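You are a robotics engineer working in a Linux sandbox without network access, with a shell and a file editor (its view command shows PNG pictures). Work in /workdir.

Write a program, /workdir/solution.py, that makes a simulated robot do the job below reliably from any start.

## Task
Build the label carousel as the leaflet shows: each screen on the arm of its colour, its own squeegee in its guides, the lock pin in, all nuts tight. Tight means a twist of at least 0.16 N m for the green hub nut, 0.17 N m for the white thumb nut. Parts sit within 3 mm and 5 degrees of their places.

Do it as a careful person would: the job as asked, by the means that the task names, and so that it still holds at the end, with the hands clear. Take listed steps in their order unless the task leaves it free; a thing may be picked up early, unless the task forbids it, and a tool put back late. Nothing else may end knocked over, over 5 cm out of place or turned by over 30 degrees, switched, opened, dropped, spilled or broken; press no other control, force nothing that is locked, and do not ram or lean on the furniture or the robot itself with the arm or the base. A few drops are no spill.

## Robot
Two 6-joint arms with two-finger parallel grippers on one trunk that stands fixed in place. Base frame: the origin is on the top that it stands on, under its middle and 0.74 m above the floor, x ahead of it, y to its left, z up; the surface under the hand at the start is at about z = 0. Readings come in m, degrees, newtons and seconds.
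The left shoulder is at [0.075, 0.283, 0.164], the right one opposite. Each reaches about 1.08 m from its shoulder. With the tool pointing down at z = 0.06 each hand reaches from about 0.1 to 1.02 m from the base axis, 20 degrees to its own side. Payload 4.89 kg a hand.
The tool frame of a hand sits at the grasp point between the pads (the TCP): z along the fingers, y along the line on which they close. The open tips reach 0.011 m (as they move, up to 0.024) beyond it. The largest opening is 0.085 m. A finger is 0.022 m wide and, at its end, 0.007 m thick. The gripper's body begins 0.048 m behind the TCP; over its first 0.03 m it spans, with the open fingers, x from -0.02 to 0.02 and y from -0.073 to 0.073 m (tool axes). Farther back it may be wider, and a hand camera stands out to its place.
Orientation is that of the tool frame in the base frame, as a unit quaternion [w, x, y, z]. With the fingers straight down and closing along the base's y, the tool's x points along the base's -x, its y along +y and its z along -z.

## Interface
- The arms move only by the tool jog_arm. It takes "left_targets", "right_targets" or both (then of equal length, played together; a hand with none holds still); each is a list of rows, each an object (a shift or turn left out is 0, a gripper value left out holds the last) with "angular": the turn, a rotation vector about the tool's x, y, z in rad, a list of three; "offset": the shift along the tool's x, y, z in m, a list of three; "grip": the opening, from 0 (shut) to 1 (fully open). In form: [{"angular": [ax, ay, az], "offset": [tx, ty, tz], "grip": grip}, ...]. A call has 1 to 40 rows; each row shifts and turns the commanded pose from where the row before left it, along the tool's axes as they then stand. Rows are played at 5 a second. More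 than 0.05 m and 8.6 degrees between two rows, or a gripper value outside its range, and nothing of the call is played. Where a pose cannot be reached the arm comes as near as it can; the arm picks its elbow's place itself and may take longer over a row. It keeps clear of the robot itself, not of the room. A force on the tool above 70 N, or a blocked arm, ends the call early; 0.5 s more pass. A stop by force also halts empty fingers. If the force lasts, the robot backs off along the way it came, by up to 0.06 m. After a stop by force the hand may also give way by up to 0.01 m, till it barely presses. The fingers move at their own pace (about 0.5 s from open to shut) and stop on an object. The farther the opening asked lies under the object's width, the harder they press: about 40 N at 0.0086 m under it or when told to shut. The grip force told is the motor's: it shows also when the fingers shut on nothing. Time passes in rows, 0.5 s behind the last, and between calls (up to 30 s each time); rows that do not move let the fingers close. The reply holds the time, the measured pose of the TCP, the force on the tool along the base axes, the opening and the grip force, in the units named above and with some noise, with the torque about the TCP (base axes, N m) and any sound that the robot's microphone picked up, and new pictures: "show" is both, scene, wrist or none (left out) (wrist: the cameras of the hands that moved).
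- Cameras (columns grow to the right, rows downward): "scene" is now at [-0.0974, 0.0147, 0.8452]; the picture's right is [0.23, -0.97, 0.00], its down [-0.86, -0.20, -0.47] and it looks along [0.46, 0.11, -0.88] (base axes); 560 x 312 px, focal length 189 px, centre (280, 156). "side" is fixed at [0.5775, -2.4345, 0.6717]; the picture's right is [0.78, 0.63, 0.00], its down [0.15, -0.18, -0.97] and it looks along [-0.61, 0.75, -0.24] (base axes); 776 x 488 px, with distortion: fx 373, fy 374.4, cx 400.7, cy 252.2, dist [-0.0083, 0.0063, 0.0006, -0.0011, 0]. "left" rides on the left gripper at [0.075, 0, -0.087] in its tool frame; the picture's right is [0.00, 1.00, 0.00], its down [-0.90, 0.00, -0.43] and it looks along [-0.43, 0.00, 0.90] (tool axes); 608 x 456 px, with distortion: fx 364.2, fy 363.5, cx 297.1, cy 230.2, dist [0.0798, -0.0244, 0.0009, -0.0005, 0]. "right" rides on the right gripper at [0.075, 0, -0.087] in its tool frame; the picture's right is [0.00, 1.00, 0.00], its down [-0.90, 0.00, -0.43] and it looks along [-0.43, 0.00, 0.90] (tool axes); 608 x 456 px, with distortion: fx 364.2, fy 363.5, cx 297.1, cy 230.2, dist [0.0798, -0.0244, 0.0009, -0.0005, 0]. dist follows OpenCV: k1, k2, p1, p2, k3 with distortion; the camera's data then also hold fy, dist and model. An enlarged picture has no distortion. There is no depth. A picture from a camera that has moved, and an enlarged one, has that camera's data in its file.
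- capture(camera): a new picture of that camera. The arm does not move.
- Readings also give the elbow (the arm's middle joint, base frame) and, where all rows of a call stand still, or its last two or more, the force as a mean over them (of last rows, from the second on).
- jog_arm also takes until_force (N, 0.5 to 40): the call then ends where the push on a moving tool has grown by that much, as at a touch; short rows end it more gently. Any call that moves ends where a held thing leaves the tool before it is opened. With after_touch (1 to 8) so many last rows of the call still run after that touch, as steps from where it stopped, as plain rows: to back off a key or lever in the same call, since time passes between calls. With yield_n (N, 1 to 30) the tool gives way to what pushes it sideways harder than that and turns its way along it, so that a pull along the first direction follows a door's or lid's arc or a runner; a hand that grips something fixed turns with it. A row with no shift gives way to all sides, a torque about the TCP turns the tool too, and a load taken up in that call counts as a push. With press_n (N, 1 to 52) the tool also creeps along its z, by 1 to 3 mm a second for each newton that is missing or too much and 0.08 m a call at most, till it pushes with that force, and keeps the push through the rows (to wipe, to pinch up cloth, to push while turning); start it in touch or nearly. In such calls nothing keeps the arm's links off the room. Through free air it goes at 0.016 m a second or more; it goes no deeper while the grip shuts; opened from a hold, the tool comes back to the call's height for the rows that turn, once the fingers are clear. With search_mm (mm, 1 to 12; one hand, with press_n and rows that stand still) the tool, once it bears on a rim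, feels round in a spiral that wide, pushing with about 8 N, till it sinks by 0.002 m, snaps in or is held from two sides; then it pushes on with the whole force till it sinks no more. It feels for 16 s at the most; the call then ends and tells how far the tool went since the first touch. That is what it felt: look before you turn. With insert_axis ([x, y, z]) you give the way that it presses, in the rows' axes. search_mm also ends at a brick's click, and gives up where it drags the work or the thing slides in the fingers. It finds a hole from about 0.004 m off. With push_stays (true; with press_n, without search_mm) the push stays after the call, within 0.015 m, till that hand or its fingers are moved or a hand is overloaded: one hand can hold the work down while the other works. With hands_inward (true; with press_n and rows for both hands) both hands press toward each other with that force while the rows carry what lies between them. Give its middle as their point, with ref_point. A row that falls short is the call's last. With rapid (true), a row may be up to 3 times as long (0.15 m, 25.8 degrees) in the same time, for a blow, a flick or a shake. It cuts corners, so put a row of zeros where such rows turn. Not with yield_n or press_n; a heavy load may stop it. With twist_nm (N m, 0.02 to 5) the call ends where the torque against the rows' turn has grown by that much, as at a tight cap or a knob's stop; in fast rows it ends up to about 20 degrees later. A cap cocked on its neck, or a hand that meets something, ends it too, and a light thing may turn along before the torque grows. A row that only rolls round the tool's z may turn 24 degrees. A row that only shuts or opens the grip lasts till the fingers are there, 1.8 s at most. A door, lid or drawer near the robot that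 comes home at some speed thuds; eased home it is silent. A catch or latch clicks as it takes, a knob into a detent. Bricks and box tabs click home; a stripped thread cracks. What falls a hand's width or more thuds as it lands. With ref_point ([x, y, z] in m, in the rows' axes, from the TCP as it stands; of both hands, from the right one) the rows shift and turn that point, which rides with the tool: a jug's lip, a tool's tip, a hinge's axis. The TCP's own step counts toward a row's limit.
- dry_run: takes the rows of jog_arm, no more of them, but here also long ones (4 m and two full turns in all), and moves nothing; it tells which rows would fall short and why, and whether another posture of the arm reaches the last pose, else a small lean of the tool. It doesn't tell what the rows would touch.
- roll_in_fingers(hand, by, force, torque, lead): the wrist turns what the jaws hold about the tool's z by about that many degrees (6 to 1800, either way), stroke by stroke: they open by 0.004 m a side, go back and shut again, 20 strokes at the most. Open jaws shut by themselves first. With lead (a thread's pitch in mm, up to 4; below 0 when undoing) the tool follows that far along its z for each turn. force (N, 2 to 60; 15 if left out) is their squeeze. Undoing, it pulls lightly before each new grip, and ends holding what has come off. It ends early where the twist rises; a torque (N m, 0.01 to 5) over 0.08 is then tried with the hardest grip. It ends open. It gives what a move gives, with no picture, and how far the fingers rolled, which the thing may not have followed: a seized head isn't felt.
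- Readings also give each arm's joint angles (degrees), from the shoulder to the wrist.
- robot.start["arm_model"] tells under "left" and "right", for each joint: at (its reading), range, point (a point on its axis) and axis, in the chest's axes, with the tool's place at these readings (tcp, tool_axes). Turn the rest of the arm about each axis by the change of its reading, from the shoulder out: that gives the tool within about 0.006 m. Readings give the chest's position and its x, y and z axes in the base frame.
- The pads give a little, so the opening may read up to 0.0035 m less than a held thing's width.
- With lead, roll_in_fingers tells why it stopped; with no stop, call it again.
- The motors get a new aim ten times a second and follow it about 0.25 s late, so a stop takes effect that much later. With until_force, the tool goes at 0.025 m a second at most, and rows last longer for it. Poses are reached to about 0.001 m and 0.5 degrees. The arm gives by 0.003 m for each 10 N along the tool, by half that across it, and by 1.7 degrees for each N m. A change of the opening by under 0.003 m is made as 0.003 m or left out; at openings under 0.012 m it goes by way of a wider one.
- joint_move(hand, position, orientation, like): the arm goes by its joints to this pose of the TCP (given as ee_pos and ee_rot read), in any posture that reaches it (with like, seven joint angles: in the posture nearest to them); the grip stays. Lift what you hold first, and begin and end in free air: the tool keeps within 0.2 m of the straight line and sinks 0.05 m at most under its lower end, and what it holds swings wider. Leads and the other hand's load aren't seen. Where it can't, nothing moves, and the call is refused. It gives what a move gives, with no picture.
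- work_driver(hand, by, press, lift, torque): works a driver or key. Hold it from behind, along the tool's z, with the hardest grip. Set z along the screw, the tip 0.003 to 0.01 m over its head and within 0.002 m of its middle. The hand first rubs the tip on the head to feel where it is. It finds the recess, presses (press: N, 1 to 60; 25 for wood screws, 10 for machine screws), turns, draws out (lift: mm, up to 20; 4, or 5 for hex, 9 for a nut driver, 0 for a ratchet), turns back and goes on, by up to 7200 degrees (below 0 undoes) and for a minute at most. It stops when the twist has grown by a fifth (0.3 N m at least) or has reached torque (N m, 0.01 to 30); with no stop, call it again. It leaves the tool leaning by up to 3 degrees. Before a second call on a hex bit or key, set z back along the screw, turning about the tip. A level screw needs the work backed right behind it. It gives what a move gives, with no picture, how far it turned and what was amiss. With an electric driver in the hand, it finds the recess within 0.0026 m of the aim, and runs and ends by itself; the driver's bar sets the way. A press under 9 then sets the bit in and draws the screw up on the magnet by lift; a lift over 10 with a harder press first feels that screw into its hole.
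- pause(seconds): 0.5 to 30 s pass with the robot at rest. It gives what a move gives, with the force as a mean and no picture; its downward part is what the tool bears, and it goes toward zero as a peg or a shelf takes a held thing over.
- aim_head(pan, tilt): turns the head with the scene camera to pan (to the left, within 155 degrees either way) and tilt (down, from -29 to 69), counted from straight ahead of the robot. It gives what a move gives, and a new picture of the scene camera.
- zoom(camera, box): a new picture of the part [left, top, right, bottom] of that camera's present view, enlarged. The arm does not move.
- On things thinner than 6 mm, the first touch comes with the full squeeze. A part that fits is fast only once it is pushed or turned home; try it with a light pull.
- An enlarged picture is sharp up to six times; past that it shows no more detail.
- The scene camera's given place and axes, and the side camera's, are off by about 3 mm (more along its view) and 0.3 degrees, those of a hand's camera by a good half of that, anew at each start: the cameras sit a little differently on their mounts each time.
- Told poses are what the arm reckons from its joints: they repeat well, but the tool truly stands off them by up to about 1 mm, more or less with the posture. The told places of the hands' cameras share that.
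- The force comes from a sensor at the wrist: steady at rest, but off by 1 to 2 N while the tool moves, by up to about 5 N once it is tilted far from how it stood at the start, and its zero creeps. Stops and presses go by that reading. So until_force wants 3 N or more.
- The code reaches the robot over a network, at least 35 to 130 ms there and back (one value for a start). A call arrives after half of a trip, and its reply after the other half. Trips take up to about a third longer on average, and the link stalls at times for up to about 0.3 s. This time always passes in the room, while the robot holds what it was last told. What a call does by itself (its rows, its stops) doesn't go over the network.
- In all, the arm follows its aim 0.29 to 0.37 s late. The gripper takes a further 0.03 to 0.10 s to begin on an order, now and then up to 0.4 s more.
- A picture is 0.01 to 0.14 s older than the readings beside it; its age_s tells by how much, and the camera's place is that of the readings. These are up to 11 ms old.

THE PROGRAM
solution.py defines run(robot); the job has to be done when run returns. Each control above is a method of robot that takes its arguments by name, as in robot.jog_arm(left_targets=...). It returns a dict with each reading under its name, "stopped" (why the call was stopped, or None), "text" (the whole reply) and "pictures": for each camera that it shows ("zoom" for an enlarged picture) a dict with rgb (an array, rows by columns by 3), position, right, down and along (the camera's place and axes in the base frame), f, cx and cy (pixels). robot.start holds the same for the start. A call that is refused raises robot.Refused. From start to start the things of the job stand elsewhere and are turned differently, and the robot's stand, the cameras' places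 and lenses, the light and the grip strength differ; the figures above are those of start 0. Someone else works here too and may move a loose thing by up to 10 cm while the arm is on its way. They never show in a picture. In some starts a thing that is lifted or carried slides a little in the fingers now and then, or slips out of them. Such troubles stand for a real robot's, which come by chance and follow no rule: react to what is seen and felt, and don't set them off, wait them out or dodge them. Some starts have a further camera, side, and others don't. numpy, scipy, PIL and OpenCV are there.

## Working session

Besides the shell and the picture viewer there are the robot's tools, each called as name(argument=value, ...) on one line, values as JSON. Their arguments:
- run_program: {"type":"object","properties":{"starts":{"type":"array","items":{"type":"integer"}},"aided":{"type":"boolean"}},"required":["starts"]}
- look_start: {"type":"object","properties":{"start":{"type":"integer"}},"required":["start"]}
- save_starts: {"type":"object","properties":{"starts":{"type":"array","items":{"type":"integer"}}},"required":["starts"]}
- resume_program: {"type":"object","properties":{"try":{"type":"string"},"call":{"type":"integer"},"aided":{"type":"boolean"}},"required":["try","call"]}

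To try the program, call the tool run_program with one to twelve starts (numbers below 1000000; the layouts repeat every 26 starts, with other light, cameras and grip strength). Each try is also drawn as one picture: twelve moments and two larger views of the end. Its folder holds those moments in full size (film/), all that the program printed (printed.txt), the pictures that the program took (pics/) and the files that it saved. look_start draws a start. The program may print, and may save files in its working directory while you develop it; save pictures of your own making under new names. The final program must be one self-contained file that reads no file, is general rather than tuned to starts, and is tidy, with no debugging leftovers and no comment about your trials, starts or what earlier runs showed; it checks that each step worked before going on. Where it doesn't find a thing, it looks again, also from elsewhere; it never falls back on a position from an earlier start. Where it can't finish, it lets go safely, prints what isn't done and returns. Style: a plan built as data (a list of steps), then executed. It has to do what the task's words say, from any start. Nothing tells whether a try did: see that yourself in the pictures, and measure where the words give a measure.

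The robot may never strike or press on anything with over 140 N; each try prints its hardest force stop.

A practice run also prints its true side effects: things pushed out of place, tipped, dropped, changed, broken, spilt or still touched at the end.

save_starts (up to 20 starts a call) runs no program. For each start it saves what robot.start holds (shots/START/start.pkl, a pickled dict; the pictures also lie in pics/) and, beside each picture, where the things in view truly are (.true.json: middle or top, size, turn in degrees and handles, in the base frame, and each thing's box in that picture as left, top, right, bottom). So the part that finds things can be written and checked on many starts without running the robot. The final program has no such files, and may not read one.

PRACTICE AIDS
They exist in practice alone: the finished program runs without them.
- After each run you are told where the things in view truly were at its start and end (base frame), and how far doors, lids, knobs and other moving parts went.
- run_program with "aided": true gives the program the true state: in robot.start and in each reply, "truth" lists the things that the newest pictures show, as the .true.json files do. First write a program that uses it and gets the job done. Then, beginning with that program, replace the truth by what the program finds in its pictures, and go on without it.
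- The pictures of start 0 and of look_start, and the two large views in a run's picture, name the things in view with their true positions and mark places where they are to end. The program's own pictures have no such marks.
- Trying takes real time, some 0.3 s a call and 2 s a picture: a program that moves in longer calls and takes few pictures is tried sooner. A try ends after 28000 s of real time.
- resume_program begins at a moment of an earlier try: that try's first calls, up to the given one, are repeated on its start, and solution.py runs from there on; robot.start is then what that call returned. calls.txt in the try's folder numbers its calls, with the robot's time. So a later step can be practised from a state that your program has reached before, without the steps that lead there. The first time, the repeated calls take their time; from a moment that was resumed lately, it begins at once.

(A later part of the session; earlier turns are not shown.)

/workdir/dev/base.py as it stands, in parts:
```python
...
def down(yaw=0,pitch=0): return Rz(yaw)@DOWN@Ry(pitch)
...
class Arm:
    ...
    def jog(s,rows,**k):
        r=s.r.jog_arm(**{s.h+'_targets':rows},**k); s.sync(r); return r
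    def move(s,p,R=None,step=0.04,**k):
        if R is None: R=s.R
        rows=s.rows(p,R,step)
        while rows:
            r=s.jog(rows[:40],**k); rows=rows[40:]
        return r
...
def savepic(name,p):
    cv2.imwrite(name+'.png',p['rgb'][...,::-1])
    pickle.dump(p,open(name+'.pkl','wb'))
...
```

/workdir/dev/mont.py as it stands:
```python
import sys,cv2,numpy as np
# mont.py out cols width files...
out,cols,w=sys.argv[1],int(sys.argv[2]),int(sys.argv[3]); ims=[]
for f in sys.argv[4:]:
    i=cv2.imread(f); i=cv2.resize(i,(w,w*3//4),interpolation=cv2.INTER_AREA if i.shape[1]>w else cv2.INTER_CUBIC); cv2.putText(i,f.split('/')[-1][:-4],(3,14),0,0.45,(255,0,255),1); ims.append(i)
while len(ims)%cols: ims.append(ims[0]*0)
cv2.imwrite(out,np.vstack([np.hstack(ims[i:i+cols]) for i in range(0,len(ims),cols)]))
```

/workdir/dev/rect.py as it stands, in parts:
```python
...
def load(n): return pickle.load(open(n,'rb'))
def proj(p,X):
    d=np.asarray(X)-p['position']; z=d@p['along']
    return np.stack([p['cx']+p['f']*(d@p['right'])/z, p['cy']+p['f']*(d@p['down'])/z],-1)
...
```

View /workdir/pics/m1.png

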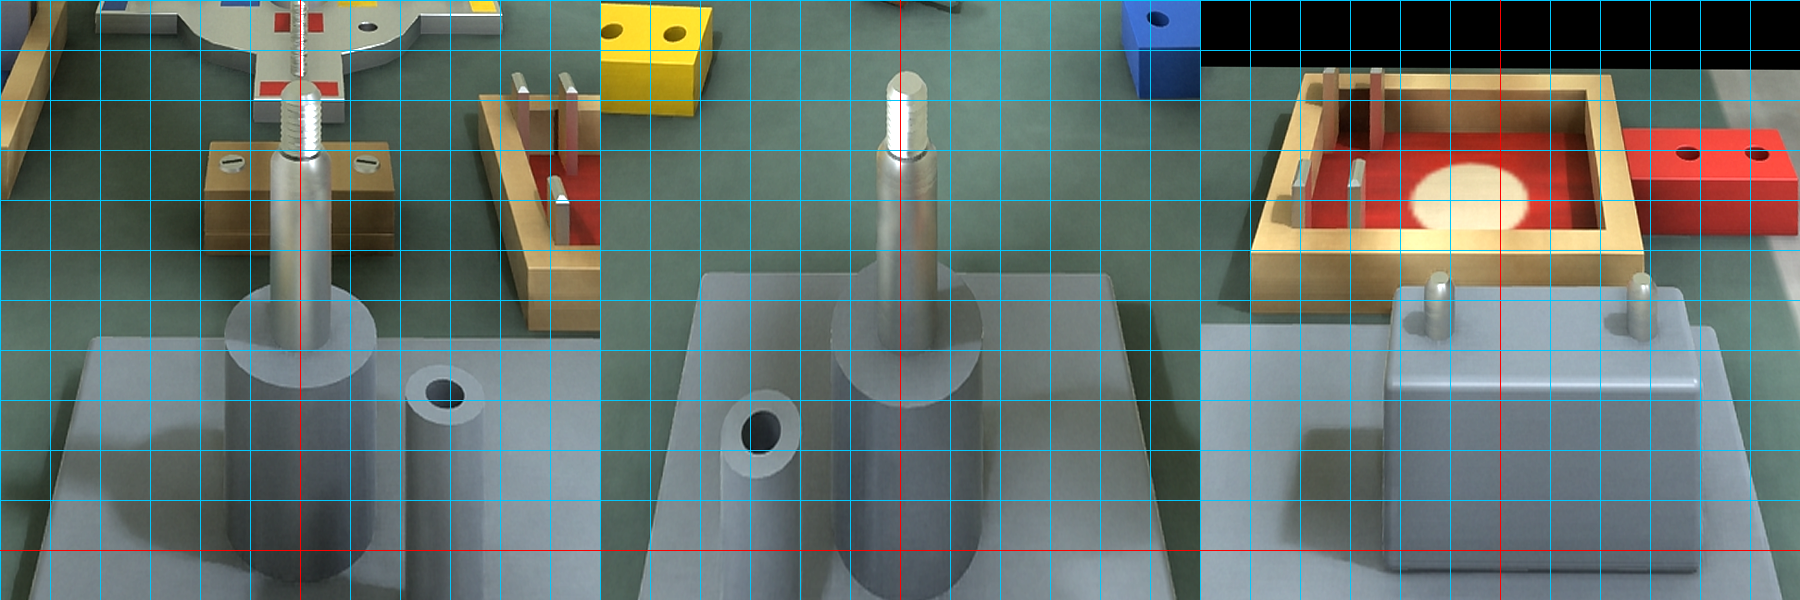

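```bash
mkdir -p /workdir/src; cd /workdir; cat > src/00_head.py <<'EOF'
"""Build the label carousel from its kit with two arms and their hand cameras.

Parts are described as a few boxes and cylinders.  The same description serves to
find them in pictures, to measure them by their edges, and to plan moves round them.
The job itself is the list PLAN near the end of the file.
"""
import itertools
from collections import namedtuple
from dataclasses import dataclass, field

import cv2
import numpy as np
from scipy import fft, ndimage
from scipy.spatial.transform import Rotation

MM = 1e-3
DEG = np.pi / 180
UP = np.array([0.0, 0.0, 1.0])


class Trouble(Exception):
    """A step did not go as it should; it may be tried again."""


# ---------------------------------------------------------------- poses (4 x 4 matrices)

def shift(x=0.0, y=0.0, z=0.0):
    pose = np.eye(4)
    pose[:3, 3] = x, y, z
    return pose


def turn(axis, angle):
    """Rotation about the x, y or z axis."""
    i, j = {"x": (1, 2), "y": (2, 0), "z": (0, 1)}[axis]
    pose = np.eye(4)
    pose[i, i] = pose[j, j] = np.cos(angle)
    pose[j, i] = np.sin(angle)
    pose[i, j] = -pose[j, i]
    return pose


def flat(x, y, yaw=0.0, z=0.0):
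    """Pose of something that stands level."""
    return shift(x, y, z) @ turn("z", yaw)


def twist(six):
    """Pose from a shift and a rotation vector."""
    pose = shift(*six[:3])
    pose[:3, :3] = Rotation.from_rotvec(six[3:]).as_matrix()
    return pose


def untwist(pose):
    return np.r_[pose[:3, 3], Rotation.from_matrix(pose[:3, :3]).as_rotvec()]


def inverse(pose):
    back = np.eye(4)
    back[:3, :3] = pose[:3, :3].T
    back[:3, 3] = -pose[:3, :3].T @ pose[:3, 3]
    return back


def apply(pose, points):
    return np.asarray(points) @ pose[:3, :3].T + pose[:3, 3]


def yaw_of(pose):
    return np.arctan2(pose[1, 0], pose[0, 0])


def lean_of(pose):
    """Angle between a pose's z axis and the vertical, upward."""
    return np.arccos(np.clip(pose[2, 2], -1, 1))


def wrap(angle):
    return (angle + np.pi) % (2 * np.pi) - np.pi


def norm(vectors):
    return np.sqrt((np.asarray(vectors) ** 2).sum(-1))


def unit(vectors):
    return vectors / np.maximum(norm(vectors), 1e-12)[..., None]


def apart(a, b):
    """Level distance between two poses."""
    return float(norm(a[:2, 3] - b[:2, 3]))


EOF
cat > src/10_shapes.py <<'EOF'
# ---------------------------------------------------------------- shapes

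Solid = namedtuple("Solid", "round centre half colour trust")


def box(x0, x1, y0, y1, z0, z1, colour=None, trust=1.0):
    """A box, in mm.  One without height is a mark on a face; trust weighs its edges."""
    low, high = np.array([x0, y0, z0]) * MM, np.array([x1, y1, z1]) * MM
    return Solid(False, (low + high) / 2, np.abs(high - low) / 2, colour, trust)


def disc(x, y, radius, z0, z1, colour=None, trust=1.0):
    """An upright cylinder, in mm.  One without height is a mark or the mouth of a hole."""
    centre = np.array([x, y, (z0 + z1) / 2]) * MM
    return Solid(True, centre, np.array([radius, radius, (z1 - z0) / 2]) * MM, colour, trust)


def quarter_turned(solid, quarters):
    """The solid after so many quarter turns about the z axis."""
    rotation = turn("z", quarters * np.pi / 2)[:3, :3].round()
    return solid._replace(centre=rotation @ solid.centre, half=np.abs(rotation @ solid.half))


def rim(solid, height, spacing):
    """Points, tangents and outward normals round a solid at one height."""
    if solid.round:
        count = max(20, int(2 * np.pi * solid.half[0] / spacing))
        angle = (np.arange(count) + 0.5) * 2 * np.pi / count
        out = np.c_[np.cos(angle), np.sin(angle), np.zeros(count)]
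        points = out * solid.half[0]
    else:
        points, out = [], []
        for i, sign in itertools.product((0, 1), (-1, 1)):
            count = max(2, int(2 * solid.half[1 - i] / spacing))
            side = np.zeros((count, 3))
            side[:, 1 - i] = ((np.arange(count) + 0.5) / count * 2 - 1) * solid.half[1 - i]
            side[:, i] = sign * solid.half[i]
            points.append(side)
            out.append(np.tile(np.eye(3)[i] * sign, (count, 1)))
        points, out = np.vstack(points), np.vstack(out)
    return points + [*solid.centre[:2], height], np.cross(UP, out), out


class Shape:
    """A rigid thing made of solids, in its own frame."""

    def __init__(self, solids, spacing=1.5 * MM):
        self.solids, self.spacing = solids, spacing
        self.bodies = [s for s in solids if s.half[2] > 0]
        self.centres = np.array([s.centre for s in self.bodies])
        self.halves = np.array([s.half for s in self.bodies])
        self.rounds = np.array([s.round for s in self.bodies])
        self.low = (self.centres - self.halves).min(0)
        self.high = (self.centres + self.halves).max(0)
        self.middle = (self.low + self.high) / 2
        self.radius = float(norm(self.high - self.middle))
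        self.corners = np.array(list(itertools.product(*zip(self.low, self.high))))

    def distances(self, points):
        """Signed distance from each point to each body."""
        d = np.abs(points[..., None, :] - self.centres)
        radial = np.hypot(d[..., 0], d[..., 1]) - self.halves[:, 0]
        d -= self.halves
        d[..., 0] = np.where(self.rounds, radial, d[..., 0])
        d[..., 1] = np.where(self.rounds, -1.0, d[..., 1])
        return norm(np.maximum(d, 0)) + np.minimum(d.max(-1), 0)

    def distance(self, points):
        return self.distances(points).min(-1)

    def hides(self, eye, points, slack=0.3 * MM):
        """Which points lie behind or inside a body, seen from the eye."""
        start = eye - self.centres
        way = (points - eye)[:, None, :] + 1e-12
        half = self.halves - slack
        a, b = (-half - start) / way, (half - start) / way
        near, far = np.minimum(a, b), np.maximum(a, b)
        speed = (way[..., :2] ** 2).sum(-1)
        closest = -(way[..., :2] * start[:, :2]).sum(-1) / speed
        inside = closest ** 2 - ((start[:, :2] ** 2).sum(-1) - half[:, 0] ** 2) / speed
        chord = np.where(inside > 0, np.sqrt(np.abs(inside)), -1.0)
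        enter = np.where(self.rounds, closest - chord, near[..., :2].max(-1))
        leave = np.where(self.rounds, closest + chord, far[..., :2].min(-1))
        enter, leave = np.maximum(enter, near[..., 2]), np.minimum(leave, far[..., 2])
        return ((enter < leave) & (enter < 1) & (leave > 0)).any(-1)

    def edges(self, eye):
        """Rows of point, tangent, trust and solid number for the edges seen from the eye."""
        rows = []
        for number, s in enumerate(self.solids):
            if s.trust == 0:
                continue
            bottom, top = s.centre[2] - s.half[2], s.centre[2] + s.half[2]
            lines = [(*rim(s, top, self.spacing), s.trust)]
            if top > bottom:
                lines.append((*rim(s, bottom, self.spacing), s.trust * 0.3))
                lines += [(*line, s.trust * 0.7) for line in self._uprights(s, eye, bottom, top)]
            for points, tangents, out, trust in lines:
                free = ~self._buried(s, points + 0.3 * MM * (out - UP))
                rows.append(np.c_[points, tangents, np.tile([trust, number], (len(points), 1))][free])
        rows = np.vstack(rows)
        return rows[~self.hides(eye, rows[:, :3])]

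    def _uprights(self, solid, eye, bottom, top):
        """The vertical edges of a box, or the outline of a cylinder's wall."""
        if solid.round:
            toward = eye[:2] - solid.centre[:2]
            if norm(toward) < 1.5 * solid.half[0]:
                return
            bearing, spread = np.arctan2(*toward[::-1]), np.arccos(solid.half[0] / norm(toward))
            outs = [(np.cos(bearing + s), np.sin(bearing + s), 0) for s in (-spread, spread)]
        else:
            outs = [(x, y, 0) for x in (-1, 1) for y in (-1, 1)]
        count = max(2, int((top - bottom) / self.spacing))
        heights = bottom + (np.arange(count) + 0.5) / count * (top - bottom)
        for out in np.array(outs):
            foot = solid.centre * [1, 1, 0] + out * solid.half
            yield foot + heights[:, None] * UP, np.tile(UP, (count, 1)), out

    def _buried(self, solid, points):
        """Which points lie in another body of the solid's colour, so that no edge shows."""
        alike = np.array([b is not solid and b.colour == solid.colour for b in self.bodies])
        if solid.half[2] == 0 or not alike.any():
            return np.zeros(len(points), bool)
        return self.distances(points)[:, alike].min(-1) < 0


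EOF
cat > src/30_vision.py <<'EOF'
# ---------------------------------------------------------------- measuring by edges

class View:
    """A picture without distortion and the pose of the camera that took it."""

    def __init__(self, picture, mount=np.eye(4)):
        self.rgb, self.f = picture["rgb"], picture["f"]
        self.centre = np.array([picture["cx"], picture["cy"]], float)
        self.size = np.array(self.rgb.shape[1::-1])
        self.told = shift(*picture["position"])
        axes = np.c_[picture["right"], picture["down"], picture["along"]]
        self.told[:3, :3] = Rotation.from_matrix(axes).as_matrix()
        self.pose = self.told @ mount
        self.tone = cv2.GaussianBlur(np.sqrt(self.rgb.astype(np.float32) / 255 + 0.02), (0, 0), 0.8)
        self.blockers = []

    @property
    def eye(self):
        return self.pose[:3, 3]

    def project(self, points):
        """Pixels and depths of points."""
        local = apply(inverse(self.pose), points)
        depth = np.maximum(local[..., 2], 1e-3)
        return local[..., :2] / depth[..., None] * self.f + self.centre, depth

    def sample(self, image, pixels):
        pixels = pixels.astype(np.float32)
        return cv2.remap(image, pixels[..., 0], pixels[..., 1], cv2.INTER_LINEAR,
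                         borderMode=cv2.BORDER_REPLICATE)

    def sees(self, points, others=(), border=4):
        """Which points are in the picture and hidden by none of the (shape, pose) others."""
        pixels, _ = self.project(points)
        seen = ((pixels > border) & (pixels < self.size - 1 - border)).all(-1)
        for shape, pose in (*self.blockers, *others):
            if seen.any():
                back = inverse(pose)
                seen[seen] = ~shape.hides(apply(back, self.eye), apply(back, points[seen]))
        return seen


Matches = namedtuple("Matches", "points normals gaps weights trust numbers pixel")


def match_edges(view, shape, pose, reach, others=()):
    """Look across each visible edge of the shape, up to reach, for the edge in the picture.

    Each match says how far (gaps) a model point is from the found edge, along a normal.
    """
    rows = shape.edges(apply(inverse(pose), view.eye))
    points, tangents = apply(pose, rows[:, :3]), rows[:, 3:6] @ pose[:3, :3].T
    rays = unit(points - view.eye)
    normals = np.cross(rays, tangents)
    keep = (norm(normals) > 0.25) & view.sees(points, others)
    if keep.sum() < 8:
        return None
    rows, points, normals, rays = rows[keep], points[keep], unit(normals[keep]), rays[keep]
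    pixel = float(np.median(view.project(points)[1])) / view.f
    step = max(0.5 * pixel, reach / 25)
    count = int(np.ceil(max(reach, 2 * pixel) / step))
    across = np.arange(-count - 2, count + 3) * step
    along = np.cross(normals, rays) * max(pixel, 0.25 * MM)
    profile = sum(view.sample(view.tone, view.project(
        (points + k * along)[:, None] + across[:, None] * normals[:, None])[0]) for k in (-1, 0, 1)) / 3
    slope = norm(profile[:, 2:] - profile[:, :-2]) * pixel / (2 * step)
    left, middle, right = slope[:, :-2], slope[:, 1:-1], slope[:, 2:]
    places = across[2:-2]
    merit = np.where((middle >= left) & (middle > right), np.sqrt(middle), 0)
    best = (merit * np.exp(-(places / (count * step)) ** 2)).argmax(1)
    left, middle, right, merit = (a[np.arange(len(best)), best] for a in (left, middle, right, merit))
    bend = np.minimum(left - 2 * middle + right, -1e-9)
    gaps = places[best] + step * np.clip(0.5 * (left - right) / bend, -0.5, 0.5)
    weights = np.clip((merit ** 2 - 0.004) / 0.016, 0, 1)
    return Matches(points, normals, gaps, weights, rows[:, 6], rows[:, 7].astype(int), pixel)


def inliers(matches, width):
    """Robust weights: one for a match that fits, zero beyond the width."""
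    width = max(width, 1.5 * matches.pixel)
    return matches.weights * np.clip(1 - (matches.gaps / width) ** 2, 0, 1) ** 2


def leverage(matches, frame):
    """How the gaps close under a small twist of the given frame."""
    arms = np.cross(matches.points - frame[:3, 3], matches.normals)
    return np.c_[matches.normals @ frame[:3, :3], arms @ frame[:3, :3]]


EOF
cat > dev/dims.py <<'EOF'
import sys,pickle
exec(open('/workdir/src/00_head.py').read()); exec(open('/workdir/src/10_shapes.py').read()); exec(open('/workdir/src/30_vision.py').read())
np.set_printoptions(precision=3,suppress=True,linewidth=200)
D='/workdir/runs/006_start0/'
def base(p): return [box(p['x0'],p['x1'],-p['w'],p['w'],0,p['t'],'slate',0.3),disc(0,0,p['rc'],p['t'],p['hc'],'slate'),disc(0,0,p['rs'],p['hc'],p['hs'],'steel'),disc(0,0,p['rt'],p['hs'],p['ht'],'steel'),disc(0,0,p['rtt'],p['htt'],p['htt'],'steel'),
  disc(p['lx'],p['ly'],p['rl'],p['t'],p['hl'],'slate'),disc(p['lx'],p['ly'],p['rh'],p['hl'],p['hl'],'hole'),box(p['b0'],p['b1'],-p['bw'],p['bw'],p['t'],p['bh'],'slate',0.3)]+[s for x in (p['d0'],p['d1']) for s in (disc(x,0,p['rd'],p['bh'],p['hd'],'steel'),disc(x,0,p['rdt'],p['hdt'],p['hdt'],'steel'))]
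def rotor(p):
    arm=[box(30,p['L'],-p['w'],p['w'],0,p['t'],'alu'),disc(p['d'],0,p['rd'],p['t'],p['hd'],'steel'),disc(p['s'],0,p['rs'],p['t'],p['hs'],'steel'),box(p['i0'],p['i1'],-p['iw'],p['iw'],p['t'],p['t'],'c'),box(p['o0'],p['o1'],-p['ow'],p['ow'],p['t'],p['t'],'c')]
    return [disc(0,0,p['R'],0,p['t'],'alu'),disc(0,0,p['rb'],p['t'],p['hb'],'alu'),disc(0,0,p['rh'],p['hb'],p['hb'],'hole'),disc(p['lx'],p['ly'],p['rl'],p['t'],p['t'],'hole')]+[quarter_turned(s,k) for k in range(4) for s in arm]
def screen(p):
    return [box(p['t0'],p['f0'],-p['tw'],p['tw'],0,p['th'],'c'),disc(40,0,p['rh'],p['th'],p['th'],'hole'),disc(p['s'],0,p['rh'],p['th'],p['th'],'hole'),box(p['f0'],p['f1'],-p['fw'],p['fw'],0,p['fh'],'wood'),box(p['i0'],p['i1'],-p['iw'],p['iw'],p['fh'],p['fh'],'c')]+[box(x-p['gt'],x+p['gt'],s*p['g0'],s*p['g1'],p['fh'],p['gh'],'steel') for x in (p['ga'],p['gb']) for s in (-1,1)]
def platen(p): return [box(-p['l'],p['l'],-p['w'],p['w'],0,p['h'],'w'),disc(p['d0'],0,p['r'],p['h'],p['h'],'hole'),disc(p['d1'],0,p['r'],p['h'],p['h'],'hole')]
def ring(p): return [disc(0,0,p['R'],0,p['h'],'w'),disc(0,0,p['r'],p['h'],p['h'],'hole')]
def nut(p): return [disc(0,0,p['R'],p['b'],p['h'],'w'),disc(0,0,p['rb'],p['h'],p['h'],'brass'),disc(0,0,p['r'],p['h'],p['h'],'hole')]
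def pin(p): return [disc(0,0,p['R'],0,p['h'],'o'),disc(0,0,p['r'],-p['l'],0,'steel')]
def block(p): return [box(-p['l'],p['l'],-p['w'],p['w'],0,p['h'],'w'),disc(0,0,p['r'],p['h'],p['h'],'hole')]
def rack(p): return [box(-p['t']+k*p['d'],p['t']+k*p['d'],-p['w'],p['w'],25,p['h'],'c%d'%k) for k in range(4)]+[box(p['x0'],p['x1'],-p['bw'],p['bw'],0,p['bh'],'wood')]
parts=dict(
 base=(base,dict(x0=-50,x1=172,w=50,t=6,rc=15,hc=43,rs=6,hs=79,rt=4,ht=92.5,rtt=2.8,htt=94,lx=25.5,ly=25.5,rl=7.5,hl=48,rh=3.5,b0=98,b1=158,bw=13,bh=43,d0=108,d1=148,rd=3,hd=52,rdt=1.8,hdt=54),flat(0.4,0.26,np.pi),['base_%d'%i for i in range(4)]+['base2_0','base2_1']),
 rotor=(rotor,dict(L=77,w=14,t=6,d=40,rd=3,hd=22,s=60,rs=3,hs=32,i0=15,i1=29,iw=8,o0=66,o1=75,ow=12,R=46,rb=12,hb=18,rh=6.4,lx=25.5,ly=25.5,rl=3.5),flat(0.4,0.498,np.pi),['rotor_%d'%i for i in range(3)]),
 screen=(screen,dict(t0=31,f0=78,tw=12,th=14,rh=3.5,s=60,f1=178,fw=42,fh=14,i0=87,i1=169,iw=33,gt=1.5,g0=23,g1=33,gh=27,ga=153,gb=167.5),flat(0.5204-0.04*np.sin(0.055),0.1901+0.04,-np.pi/2+0.055),['yellow_%d'%i for i in range(3)]),
 platen=(platen,dict(l=40,w=28,h=12,d0=-20,d1=20,r=3.5),flat(0.379,0.152,9*DEG),['platen_0','platen_1']),
 ring=(ring,dict(R=16,h=8,r=6.4),flat(0.366,0.036),['ring_0','ring_1']),
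 collar=(ring,dict(R=13,h=8,r=6.4),flat(0.621,-0.036),['collar_0']),
 thumb=(nut,dict(R=11,b=5,h=15,rb=5.4,r=3.3),flat(0.438,0.060),['thumb_0','thumb_1']),
 hub=(nut,dict(R=16,b=5,h=15,rb=6.4,r=4.3),flat(0.14,0.128),['hub_0','hub_1']),
 pin=(pin,dict(R=7,h=16,r=3,l=19),flat(0.556,0.262,(90+24)*DEG,0.007)@turn('y',-np.pi/2)@shift(0,0,0.002),['pin_0','pin_1']),
 block=(block,dict(l=25,w=12,h=22,r=3.5),flat(0.39,0.367),['block_0','block_1']),
 rack=(rack,dict(t=5,d=34,w=31.5,h=60,x0=-30,x1=132,bw=36,bh=6),flat(0.449,-0.019),['rack_0','rack_1','rack_2']))
def draw(view,shape,pose,m=None):
    im=view.rgb[...,::-1].copy()
    m=match_edges(view,shape,pose,0.6*MM)
    for P,w in zip(view.project(m.points)[0],inliers(m,0.4*MM)):
        cv2.circle(im,tuple(int(round(c*16)) for c in P),14,(0,255,0) if w>0.3 else (0,0,255),-1,cv2.LINE_AA,4)
    return im
if __name__=='__main__':
  mount=np.eye(4)
  V={n:[View(pickle.load(open(D+f+'.pkl','rb'))) for f in v[3]] for n,v in parts.items()}
  poses={n:v[2] for n,v in parts.items()}; P={n:dict(v[1]) for n,v in parts.items()}
  for it,reach in enumerate([2.5,2.5,2,1.5,1.2,1,0.8,0.6,0.6,0.5,0.5,0.4,0.4]):
    cols={}; N=6
    for n in parts: cols[n]=N; N+=3+len(P[n])
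    H=np.zeros((N,N)); g=np.zeros(N)
    H[:6,:6]=np.diag(1/np.array([2*MM]*3+[0.004]*3)**2); g[:6]=-H[:6,:6]@untwist(mount)
    for n,(fn,p0,_,_) in parts.items():
        sol=fn(P[n]); sh=Shape(sol); c=cols[n]
        for k in range(3): H[c+k,c+k]+=1/(0.01 if k<2 else 0.05)**2
        for k,key in enumerate(P[n]):
            s=(0.01 if it<2 else 1.0); H[c+3+k,c+3+k]+=1/s**2; g[c+3+k]-=(P[n][key]-p0[key])/s**2
        for v in V[n]:
            v.pose=v.told@(mount if n!='hub' else np.eye(4))
            m=match_edges(v,sh,poses[n],reach*MM); w=inliers(m,reach*MM)*m.trust/(0.3*MM)**2
            J=np.zeros((len(w),N))
            if n!='hub': J[:,:6]=-leverage(m,v.pose)
            J[:,c:c+3]=leverage(m,shift(*poses[n][:3,3]))[:,[0,1,5]]
            loc=apply(inverse(poses[n]),m.points); C=np.array([s.centre for s in sol])[m.numbers]; Hf=np.array([s.half for s in sol])[m.numbers]; rel=(loc-C)/np.maximum(Hf,1e-9)*(Hf>0)
            for k,key in enumerate(P[n]):
                q=dict(P[n]); q[key]+=0.01; s2=fn(q)
                l2=np.array([s.centre for s in s2])[m.numbers]+rel*np.array([s.half for s in s2])[m.numbers]
                J[:,c+3+k]=((l2-loc)@poses[n][:3,:3].T*m.normals).sum(1)/0.01
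            H+=J.T@(J*w[:,None]); g+=J.T@(w*m.gaps)
    d=np.linalg.solve(H,g); mount=mount@twist(d[:6])
    for n in parts:
        c=cols[n]; o=poses[n][:3,3].copy(); poses[n]=shift(*o)@flat(d[c],d[c+1],d[c+2])@shift(*-o)@poses[n]
        for k,key in enumerate(P[n]): P[n][key]+=d[c+3+k]
  print('mount',untwist(mount)*[1e3,1e3,1e3,57.3,57.3,57.3])
  ims=[]
  for n in parts:
    print(n,poses[n][:3,3]*1000,round(yaw_of(poses[n])/DEG,2),' '.join('%s=%.2f'%kv for kv in P[n].items()))
    for i,v in enumerate(V[n]): cv2.imwrite('/tmp/d_%s_%d.png'%(n,i),draw(v,Shape(parts[n][0](P[n])),poses[n]))
EOF
time python3 dev/dims.py; python3 dev/mont.py pics/m1.png 4 480 /tmp/d_base_[0145].png /tmp/d_rotor_[01].png /tmp/d_screen_[01].png /tmp/d_platen_1.png /tmp/d_thumb_1.png /tmp/d_pin_1.png /tmp/d_block_1.png /tmp/d_rack_?.png /tmp/d_ring_1.png
```

```text
mount [ 0.343  0.828  1.366 -0.113 -0.237  0.304]
base [400.753 260.161   0.   ] 179.9 x0=-50.17 x1=171.66 w=49.97 t=8.65 rc=15.03 hc=45.58 rs=6.07 hs=79.50 rt=4.15 ht=92.67 rtt=2.99 htt=94.47 lx=25.91 ly=25.80 rl=7.13 hl=49.67 rh=3.41 b0=97.93 b1=157.65 bw=12.74 bh=44.73 d0=108.02 d1=148.21 rd=2.69 hd=52.54 rdt=1.63 hdt=55.82
rotor [400.999 498.535   0.   ] 179.74 L=77.23 w=15.09 t=7.53 d=40.13 rd=3.02 hd=23.71 s=60.20 rs=2.99 hs=32.44 i0=15.04 i1=30.10 iw=9.03 o0=66.27 o1=75.21 ow=13.01 R=48.20 rb=12.04 hb=19.70 rh=6.22 lx=25.59 ly=25.72 rl=3.45
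screen [519.263 228.986   0.   ] -87.32 t0=31.34 f0=78.41 tw=12.06 th=15.92 rh=3.38 s=59.72 f1=178.66 fw=41.91 fh=15.94 i0=87.19 i1=169.71 iw=33.07 gt=1.46 g0=22.02 g1=33.21 gh=26.62 ga=153.32 gb=167.98
platen [379.92  152.589   0.   ] 8.28 l=40.07 w=28.08 h=12.03 d0=-20.13 d1=20.09 r=3.48
ring [366.618  36.362   0.   ] -0.0 R=16.01 h=8.17 r=6.39
collar [621.512 -35.465   0.   ] -0.0 R=13.02 h=7.94 r=6.42
thumb [438.988  60.576   0.   ] 0.0 R=11.73 b=4.75 h=14.13 rb=5.40 r=3.21
hub [137.515 127.127   0.   ] 0.0 R=15.95 b=3.87 h=14.56 rb=5.97 r=4.00
pin [557.564 261.088   7.   ] 115.48 R=6.99 h=16.46 r=2.86 l=18.97
block [390.893 369.831   0.   ] -0.16 l=24.99 w=11.75 h=22.00 r=3.00
rack [449.462 -19.097   0.   ] -0.22 t=5.06 d=34.03 w=31.59 h=59.94 x0=-30.57 x1=131.07 bw=35.95 bh=7.36
real	0m7.255s
user	0m10.807s
sys	0m0.394s
```

View /workdir/pics/m1.png

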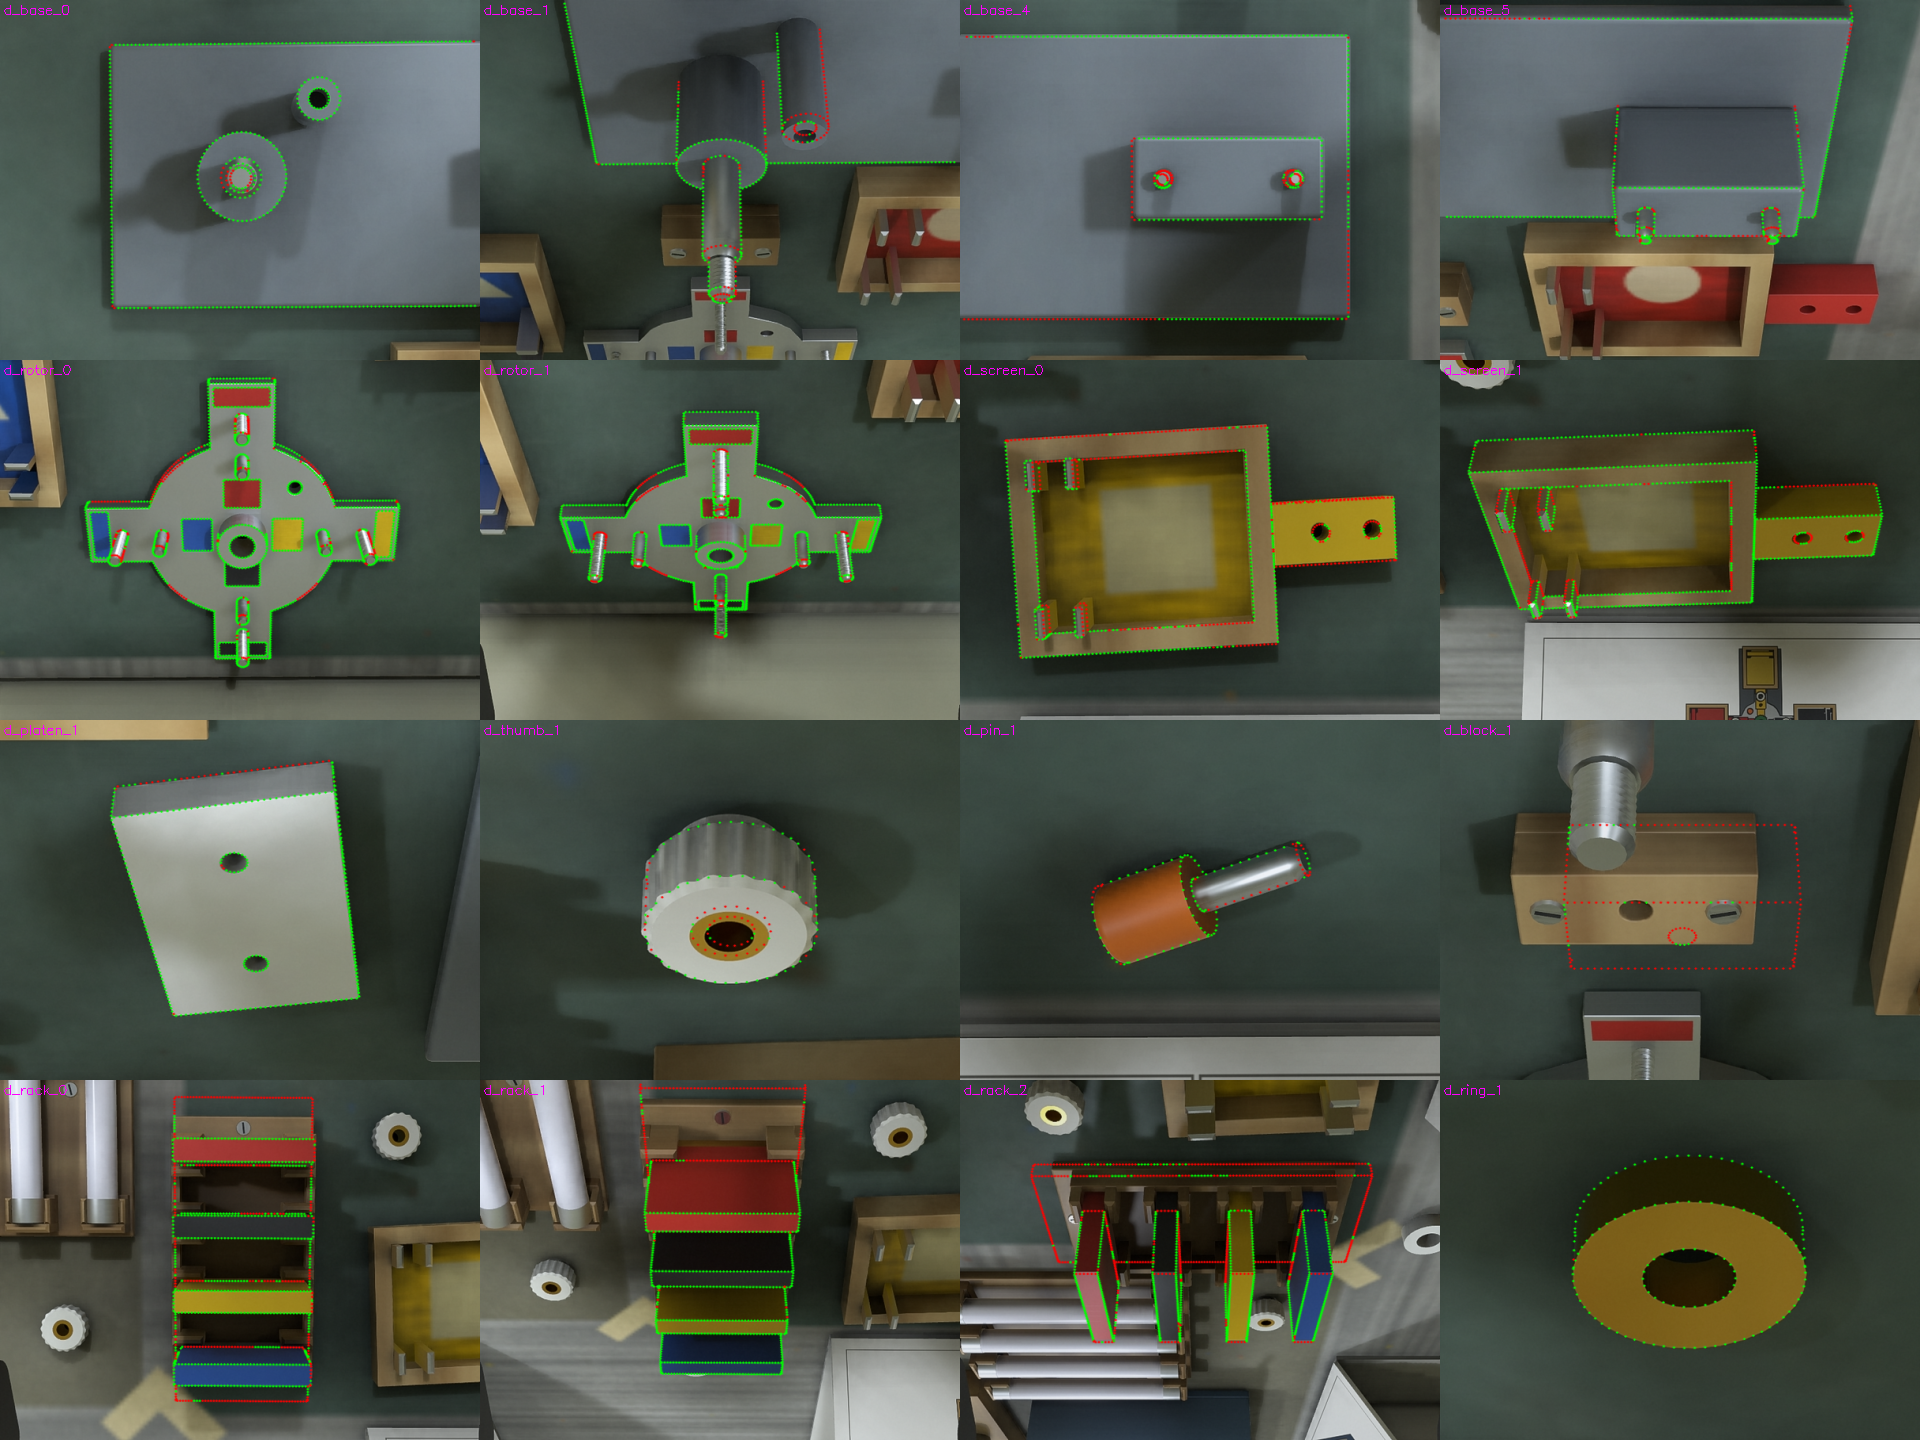

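```bash
cd /workdir; python3 - <<'EOF'
import re
s=open('dev/dims.py').read()
s=s.replace("t=6,rc=15,hc=43","t=8,rc=15,hc=46").replace("rl=7.5,hl=48","rl=7,hl=53").replace("bh=43","bh=45").replace("hd=52,rdt=1.8,hdt=54","hd=53,rdt=1.8,hdt=55.5").replace("flat(0.4,0.26,np.pi)","flat(0.4007,0.2602,np.pi)")
s=s.replace("L=77,w=14,t=6,d=40,rd=3,hd=22,s=60,rs=3,hs=32,i0=15,i1=29,iw=8,o0=66,o1=75,ow=12,R=46,rb=12,hb=18","L=77,w=15,t=8,d=40,rd=3,hd=24,s=60,rs=3,hs=33,i0=15,i1=30,iw=9,o0=66,o1=75,ow=13,R=48,rb=12,hb=20").replace("flat(0.4,0.498,np.pi)","flat(0.401,0.4985,np.pi)")
s=s.replace("t0=31,f0=78,tw=12,th=14,rh=3.5,s=60,f1=178,fw=42,fh=14,i0=87,i1=169,iw=33,gt=1.5,g0=23,g1=33,gh=27,ga=153,gb=167.5","t0=31,f0=78,tw=12,th=16,rh=3.5,s=60,f1=178,fw=42,fh=16,i0=87,i1=169,iw=33,gt=1.5,g0=22,g1=33,gh=27,ga=153,gb=167.5").replace("flat(0.5204-0.04*np.sin(0.055),0.1901+0.04,-np.pi/2+0.055)","flat(0.519,0.229,-np.pi/2+0.052)")
s=s.replace("def nut(p): return [disc(0,0,p['R'],p['b'],p['h'],'w'),","def nut(p): return [disc(0,0,p['R'],p['b'],p['h2'],'w'),").replace("R=11,b=5,h=15,","R=11.7,b=5,h2=14.2,h=15,").replace("R=16,b=5,h=15,rb=6.4,r=4.3","R=16,b=4,h2=14.2,h=15,rb=6,r=4").replace("flat(0.438,0.060)","flat(0.439,0.0606)")
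s=s.replace("dict(l=25,w=12,h=22,r=3.5),flat(0.39,0.367)","dict(l=25,w=12,h=20,r=3.5),flat(0.401,0.366)").replace("x0=-30,x1=132,bw=36,bh=6","x0=-21,x1=123,bw=35,bh=6")
s=s.replace("enumerate([2.5,2.5,2,1.5,","enumerate([2,1.5,1.5,1.5,")
s=s.replace("mount=np.eye(4)\n  V=","mount=twist(np.array([0.343e-3,0.828e-3,1.366e-3,-0.113*DEG,-0.237*DEG,0.304*DEG]))\n  V=")
s=s.replace("""    for i,v in enumerate(V[n]): cv2""","""    for v in V[n]:
        m=match_edges(v,Shape(parts[n][0](P[n])),poses[n],0.8*MM); w=inliers(m,0.8*MM)*m.trust; J=m.normals@v.pose[:3,:2]; print('     view shift',1000*np.linalg.solve(J.T@(J*w[:,None]),J.T@(w*m.gaps)),'inl %.2f'%(w.sum()/m.trust.sum()))
    for i,v in enumerate(V[n]): cv2""")
open('dev/dims.py','w').write(s)
EOF
python3 dev/dims.py;  python3 dev/mont.py pics/m1.png 3 480 /tmp/d_base_[1].png /tmp/d_screen_[0].png /tmp/d_thumb_1.png /tmp/d_block_1.png /tmp/d_rack_[12].png
```

```text
mount [-0.438  0.886  1.469 -0.117 -0.104  0.174]
base [400.851 260.14    0.   ] -179.95 x0=-50.06 x1=171.61 w=50.00 t=8.93 rc=15.02 hc=45.74 rs=6.06 hs=79.60 rt=4.03 ht=92.77 rtt=3.00 htt=94.50 lx=25.52 ly=25.60 rl=6.90 hl=52.87 rh=3.37 b0=98.02 b1=157.56 bw=13.08 bh=45.21 d0=108.28 d1=147.97 rd=3.03 hd=52.76 rdt=1.75 hdt=56.15
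     view shift [0.179 0.11 ] inl 0.86
     view shift [-0.062 -0.079] inl 0.83
     view shift [0.119 0.153] inl 0.73
     view shift [-0.065 -0.031] inl 0.94
     view shift [ 0.096 -0.069] inl 0.80
     view shift [-0.022  0.043] inl 0.78
rotor [400.975 498.591   0.   ] 179.92 L=77.20 w=15.09 t=7.60 d=40.12 rd=3.01 hd=23.89 s=60.18 rs=3.00 hs=32.37 i0=15.03 i1=30.09 iw=9.03 o0=66.25 o1=75.17 ow=13.01 R=48.20 rb=12.04 hb=19.76 rh=6.22 lx=25.58 ly=25.71 rl=3.45
     view shift [0.091 0.026] inl 0.83
     view shift [-0.079  0.042] inl 0.82
     view shift [ 0.029 -0.034] inl 0.82
screen [518.77 228.69   0.  ] -87.13 t0=31.23 f0=78.30 tw=12.03 th=16.19 rh=3.32 s=59.94 f1=178.35 fw=41.93 fh=16.18 i0=87.03 i1=169.40 iw=33.05 gt=1.60 g0=21.98 g1=33.20 gh=26.38 ga=153.22 gb=167.79
     view shift [ 0.095 -0.185] inl 0.80
     view shift [-0.131  0.056] inl 0.82
     view shift [ 0.095 -0.147] inl 0.60
platen [379.998 152.499   0.   ] 8.44 l=40.06 w=28.07 h=12.06 d0=-20.13 d1=20.08 r=3.48
     view shift [0.058 0.015] inl 0.98
     view shift [-0.012  0.036] inl 0.97
ring [366.692  36.157   0.   ] 0.0 R=16.00 h=8.20 r=6.38
     view shift [-0.023  0.014] inl 1.00
     view shift [0.054 0.036] inl 0.98
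collar [621.591 -35.603   0.   ] -0.0 R=13.02 h=7.95 r=6.42
     view shift [0.016 0.017] inl 0.99
thumb [439.087  60.279   0.   ] 0.0 R=11.78 b=4.82 h2=14.06 h=15.03 rb=5.37 r=3.25
     view shift [0.12  0.012] inl 0.87
     view shift [-0.097  0.014] inl 0.92
hub [137.872 127.187   0.   ] 0.0 R=16.06 b=3.92 h2=14.27 h=15.10 rb=5.25 r=4.26
     view shift [ 0.013 -0.078] inl 0.64
     view shift [ 0.093 -0.006] inl 0.59
pin [557.667 260.953   7.   ] 115.66 R=6.99 h=16.45 r=2.85 l=19.02
     view shift [-0.103 -0.009] inl 0.77
     view shift [0.09  0.085] inl 0.82
block [401.115 366.871   0.   ] 0.01 l=26.17 w=12.05 h=17.22 r=3.63
     view shift [0.493 0.029] inl 0.76
     view shift [ 0.007 -0.001] inl 0.97
rack [449.518 -19.264   0.   ] -0.05 t=5.06 d=34.02 w=31.58 h=60.01 x0=-20.87 x1=123.20 bw=34.47 bh=5.18
     view shift [0.082 0.059] inl 0.77
     view shift [-0.067  0.037] inl 0.88
     view shift [-0.042 -0.191] inl 0.65
```

View /workdir/pics/m1.png

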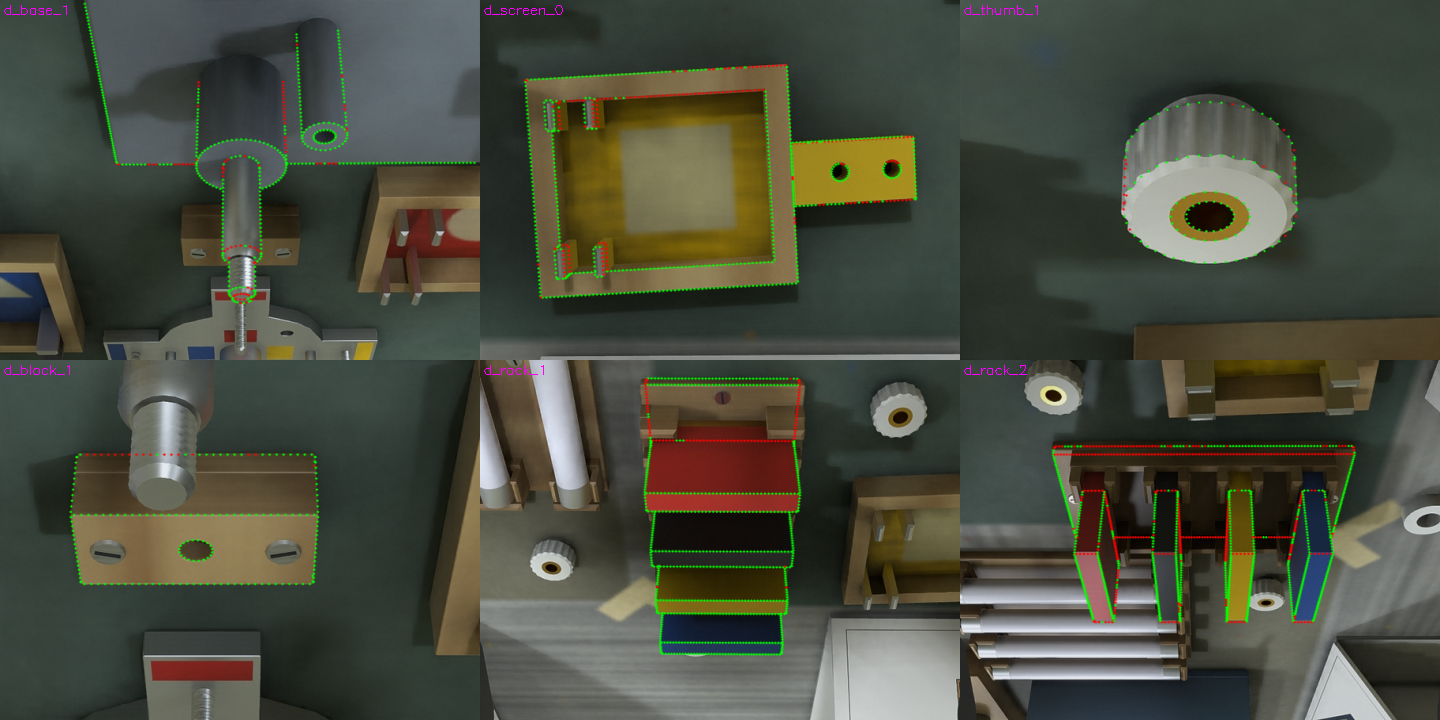

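```bash
cd /workdir
cat dev/base.py > solution.py; cat >> solution.py <<'EOF'
def run(robot):
    L=Arm(robot,'left'); Rr=Arm(robot,'right')
    np.set_printoptions(precision=4,suppress=True,linewidth=200)
    def show(r,h='right'):
        p=r.get('pictures',{}).get('zoom'); print(r.get('t'),r.get(h+'_ee_pos'),r.get(h+'_ee_rot'),r.get(h+'_ft_force'),*( (p['position'],p['along'],p['right'],p['age_s']) if p else ()))
    for rows in ([dict(offset=[0.04,0,0])]*4,[dict(offset=[0,-0.04,0],angular=[0,0,0.0])]*4,[dict(angular=[0,0,0.14])]*4,[dict(angular=[0,0,-0.14])]*4+[dict()],[dict(offset=[0,0,0.04])]*2+[dict()]*2,[dict(offset=[0.001,0,0])],[dict(offset=[0.0003,0,0])]):
        r=Rr.jog(rows); print(rows[0],len(rows)); show(r)
        r=robot.zoom(camera='right',box=[0,0,608,456]); show(r)
        show(robot.pause(seconds=0.5)); r=robot.zoom(camera='right',box=[0,0,608,456]); show(r)
    print(r['text'],list(r))
    r=robot.dry_run(right_targets=[dict(offset=[0.3,0,0]),dict(offset=[0.05,0,0]),dict(offset=[0.1,0,0])]); print(r['text'],list(r))
    def shot(A,n): savepic(n,robot.zoom(camera=A.h,box=[0,0,608,456])['pictures']['zoom'])
    L.move([0.4,0.38,0.5],down(0,10)); robot.pause(seconds=0.5); shot(L,'s0')
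    for i,(p,yaw,pitch) in enumerate([([0.35,-0.05,0.45],0,20),([0.55,-0.05,0.45],0,20),([0.55,-0.3,0.45],0,20),([0.45,-0.3,0.45],0,-15),([0.45,0.0,0.45],0,-20),([0.62,-0.05,0.42],90,-10),([0.2,-0.02,0.45],90,10),([0.25,-0.02,0.45],-90,10),([0.3,-0.05,0.4],160,-10)]):
        Rr.move(p,down(yaw,pitch)); robot.pause(seconds=0.5); shot(Rr,'r%d'%i); print(Rr.last['stopped'],Rr.p)
EOF
```

```text
(no output)
```

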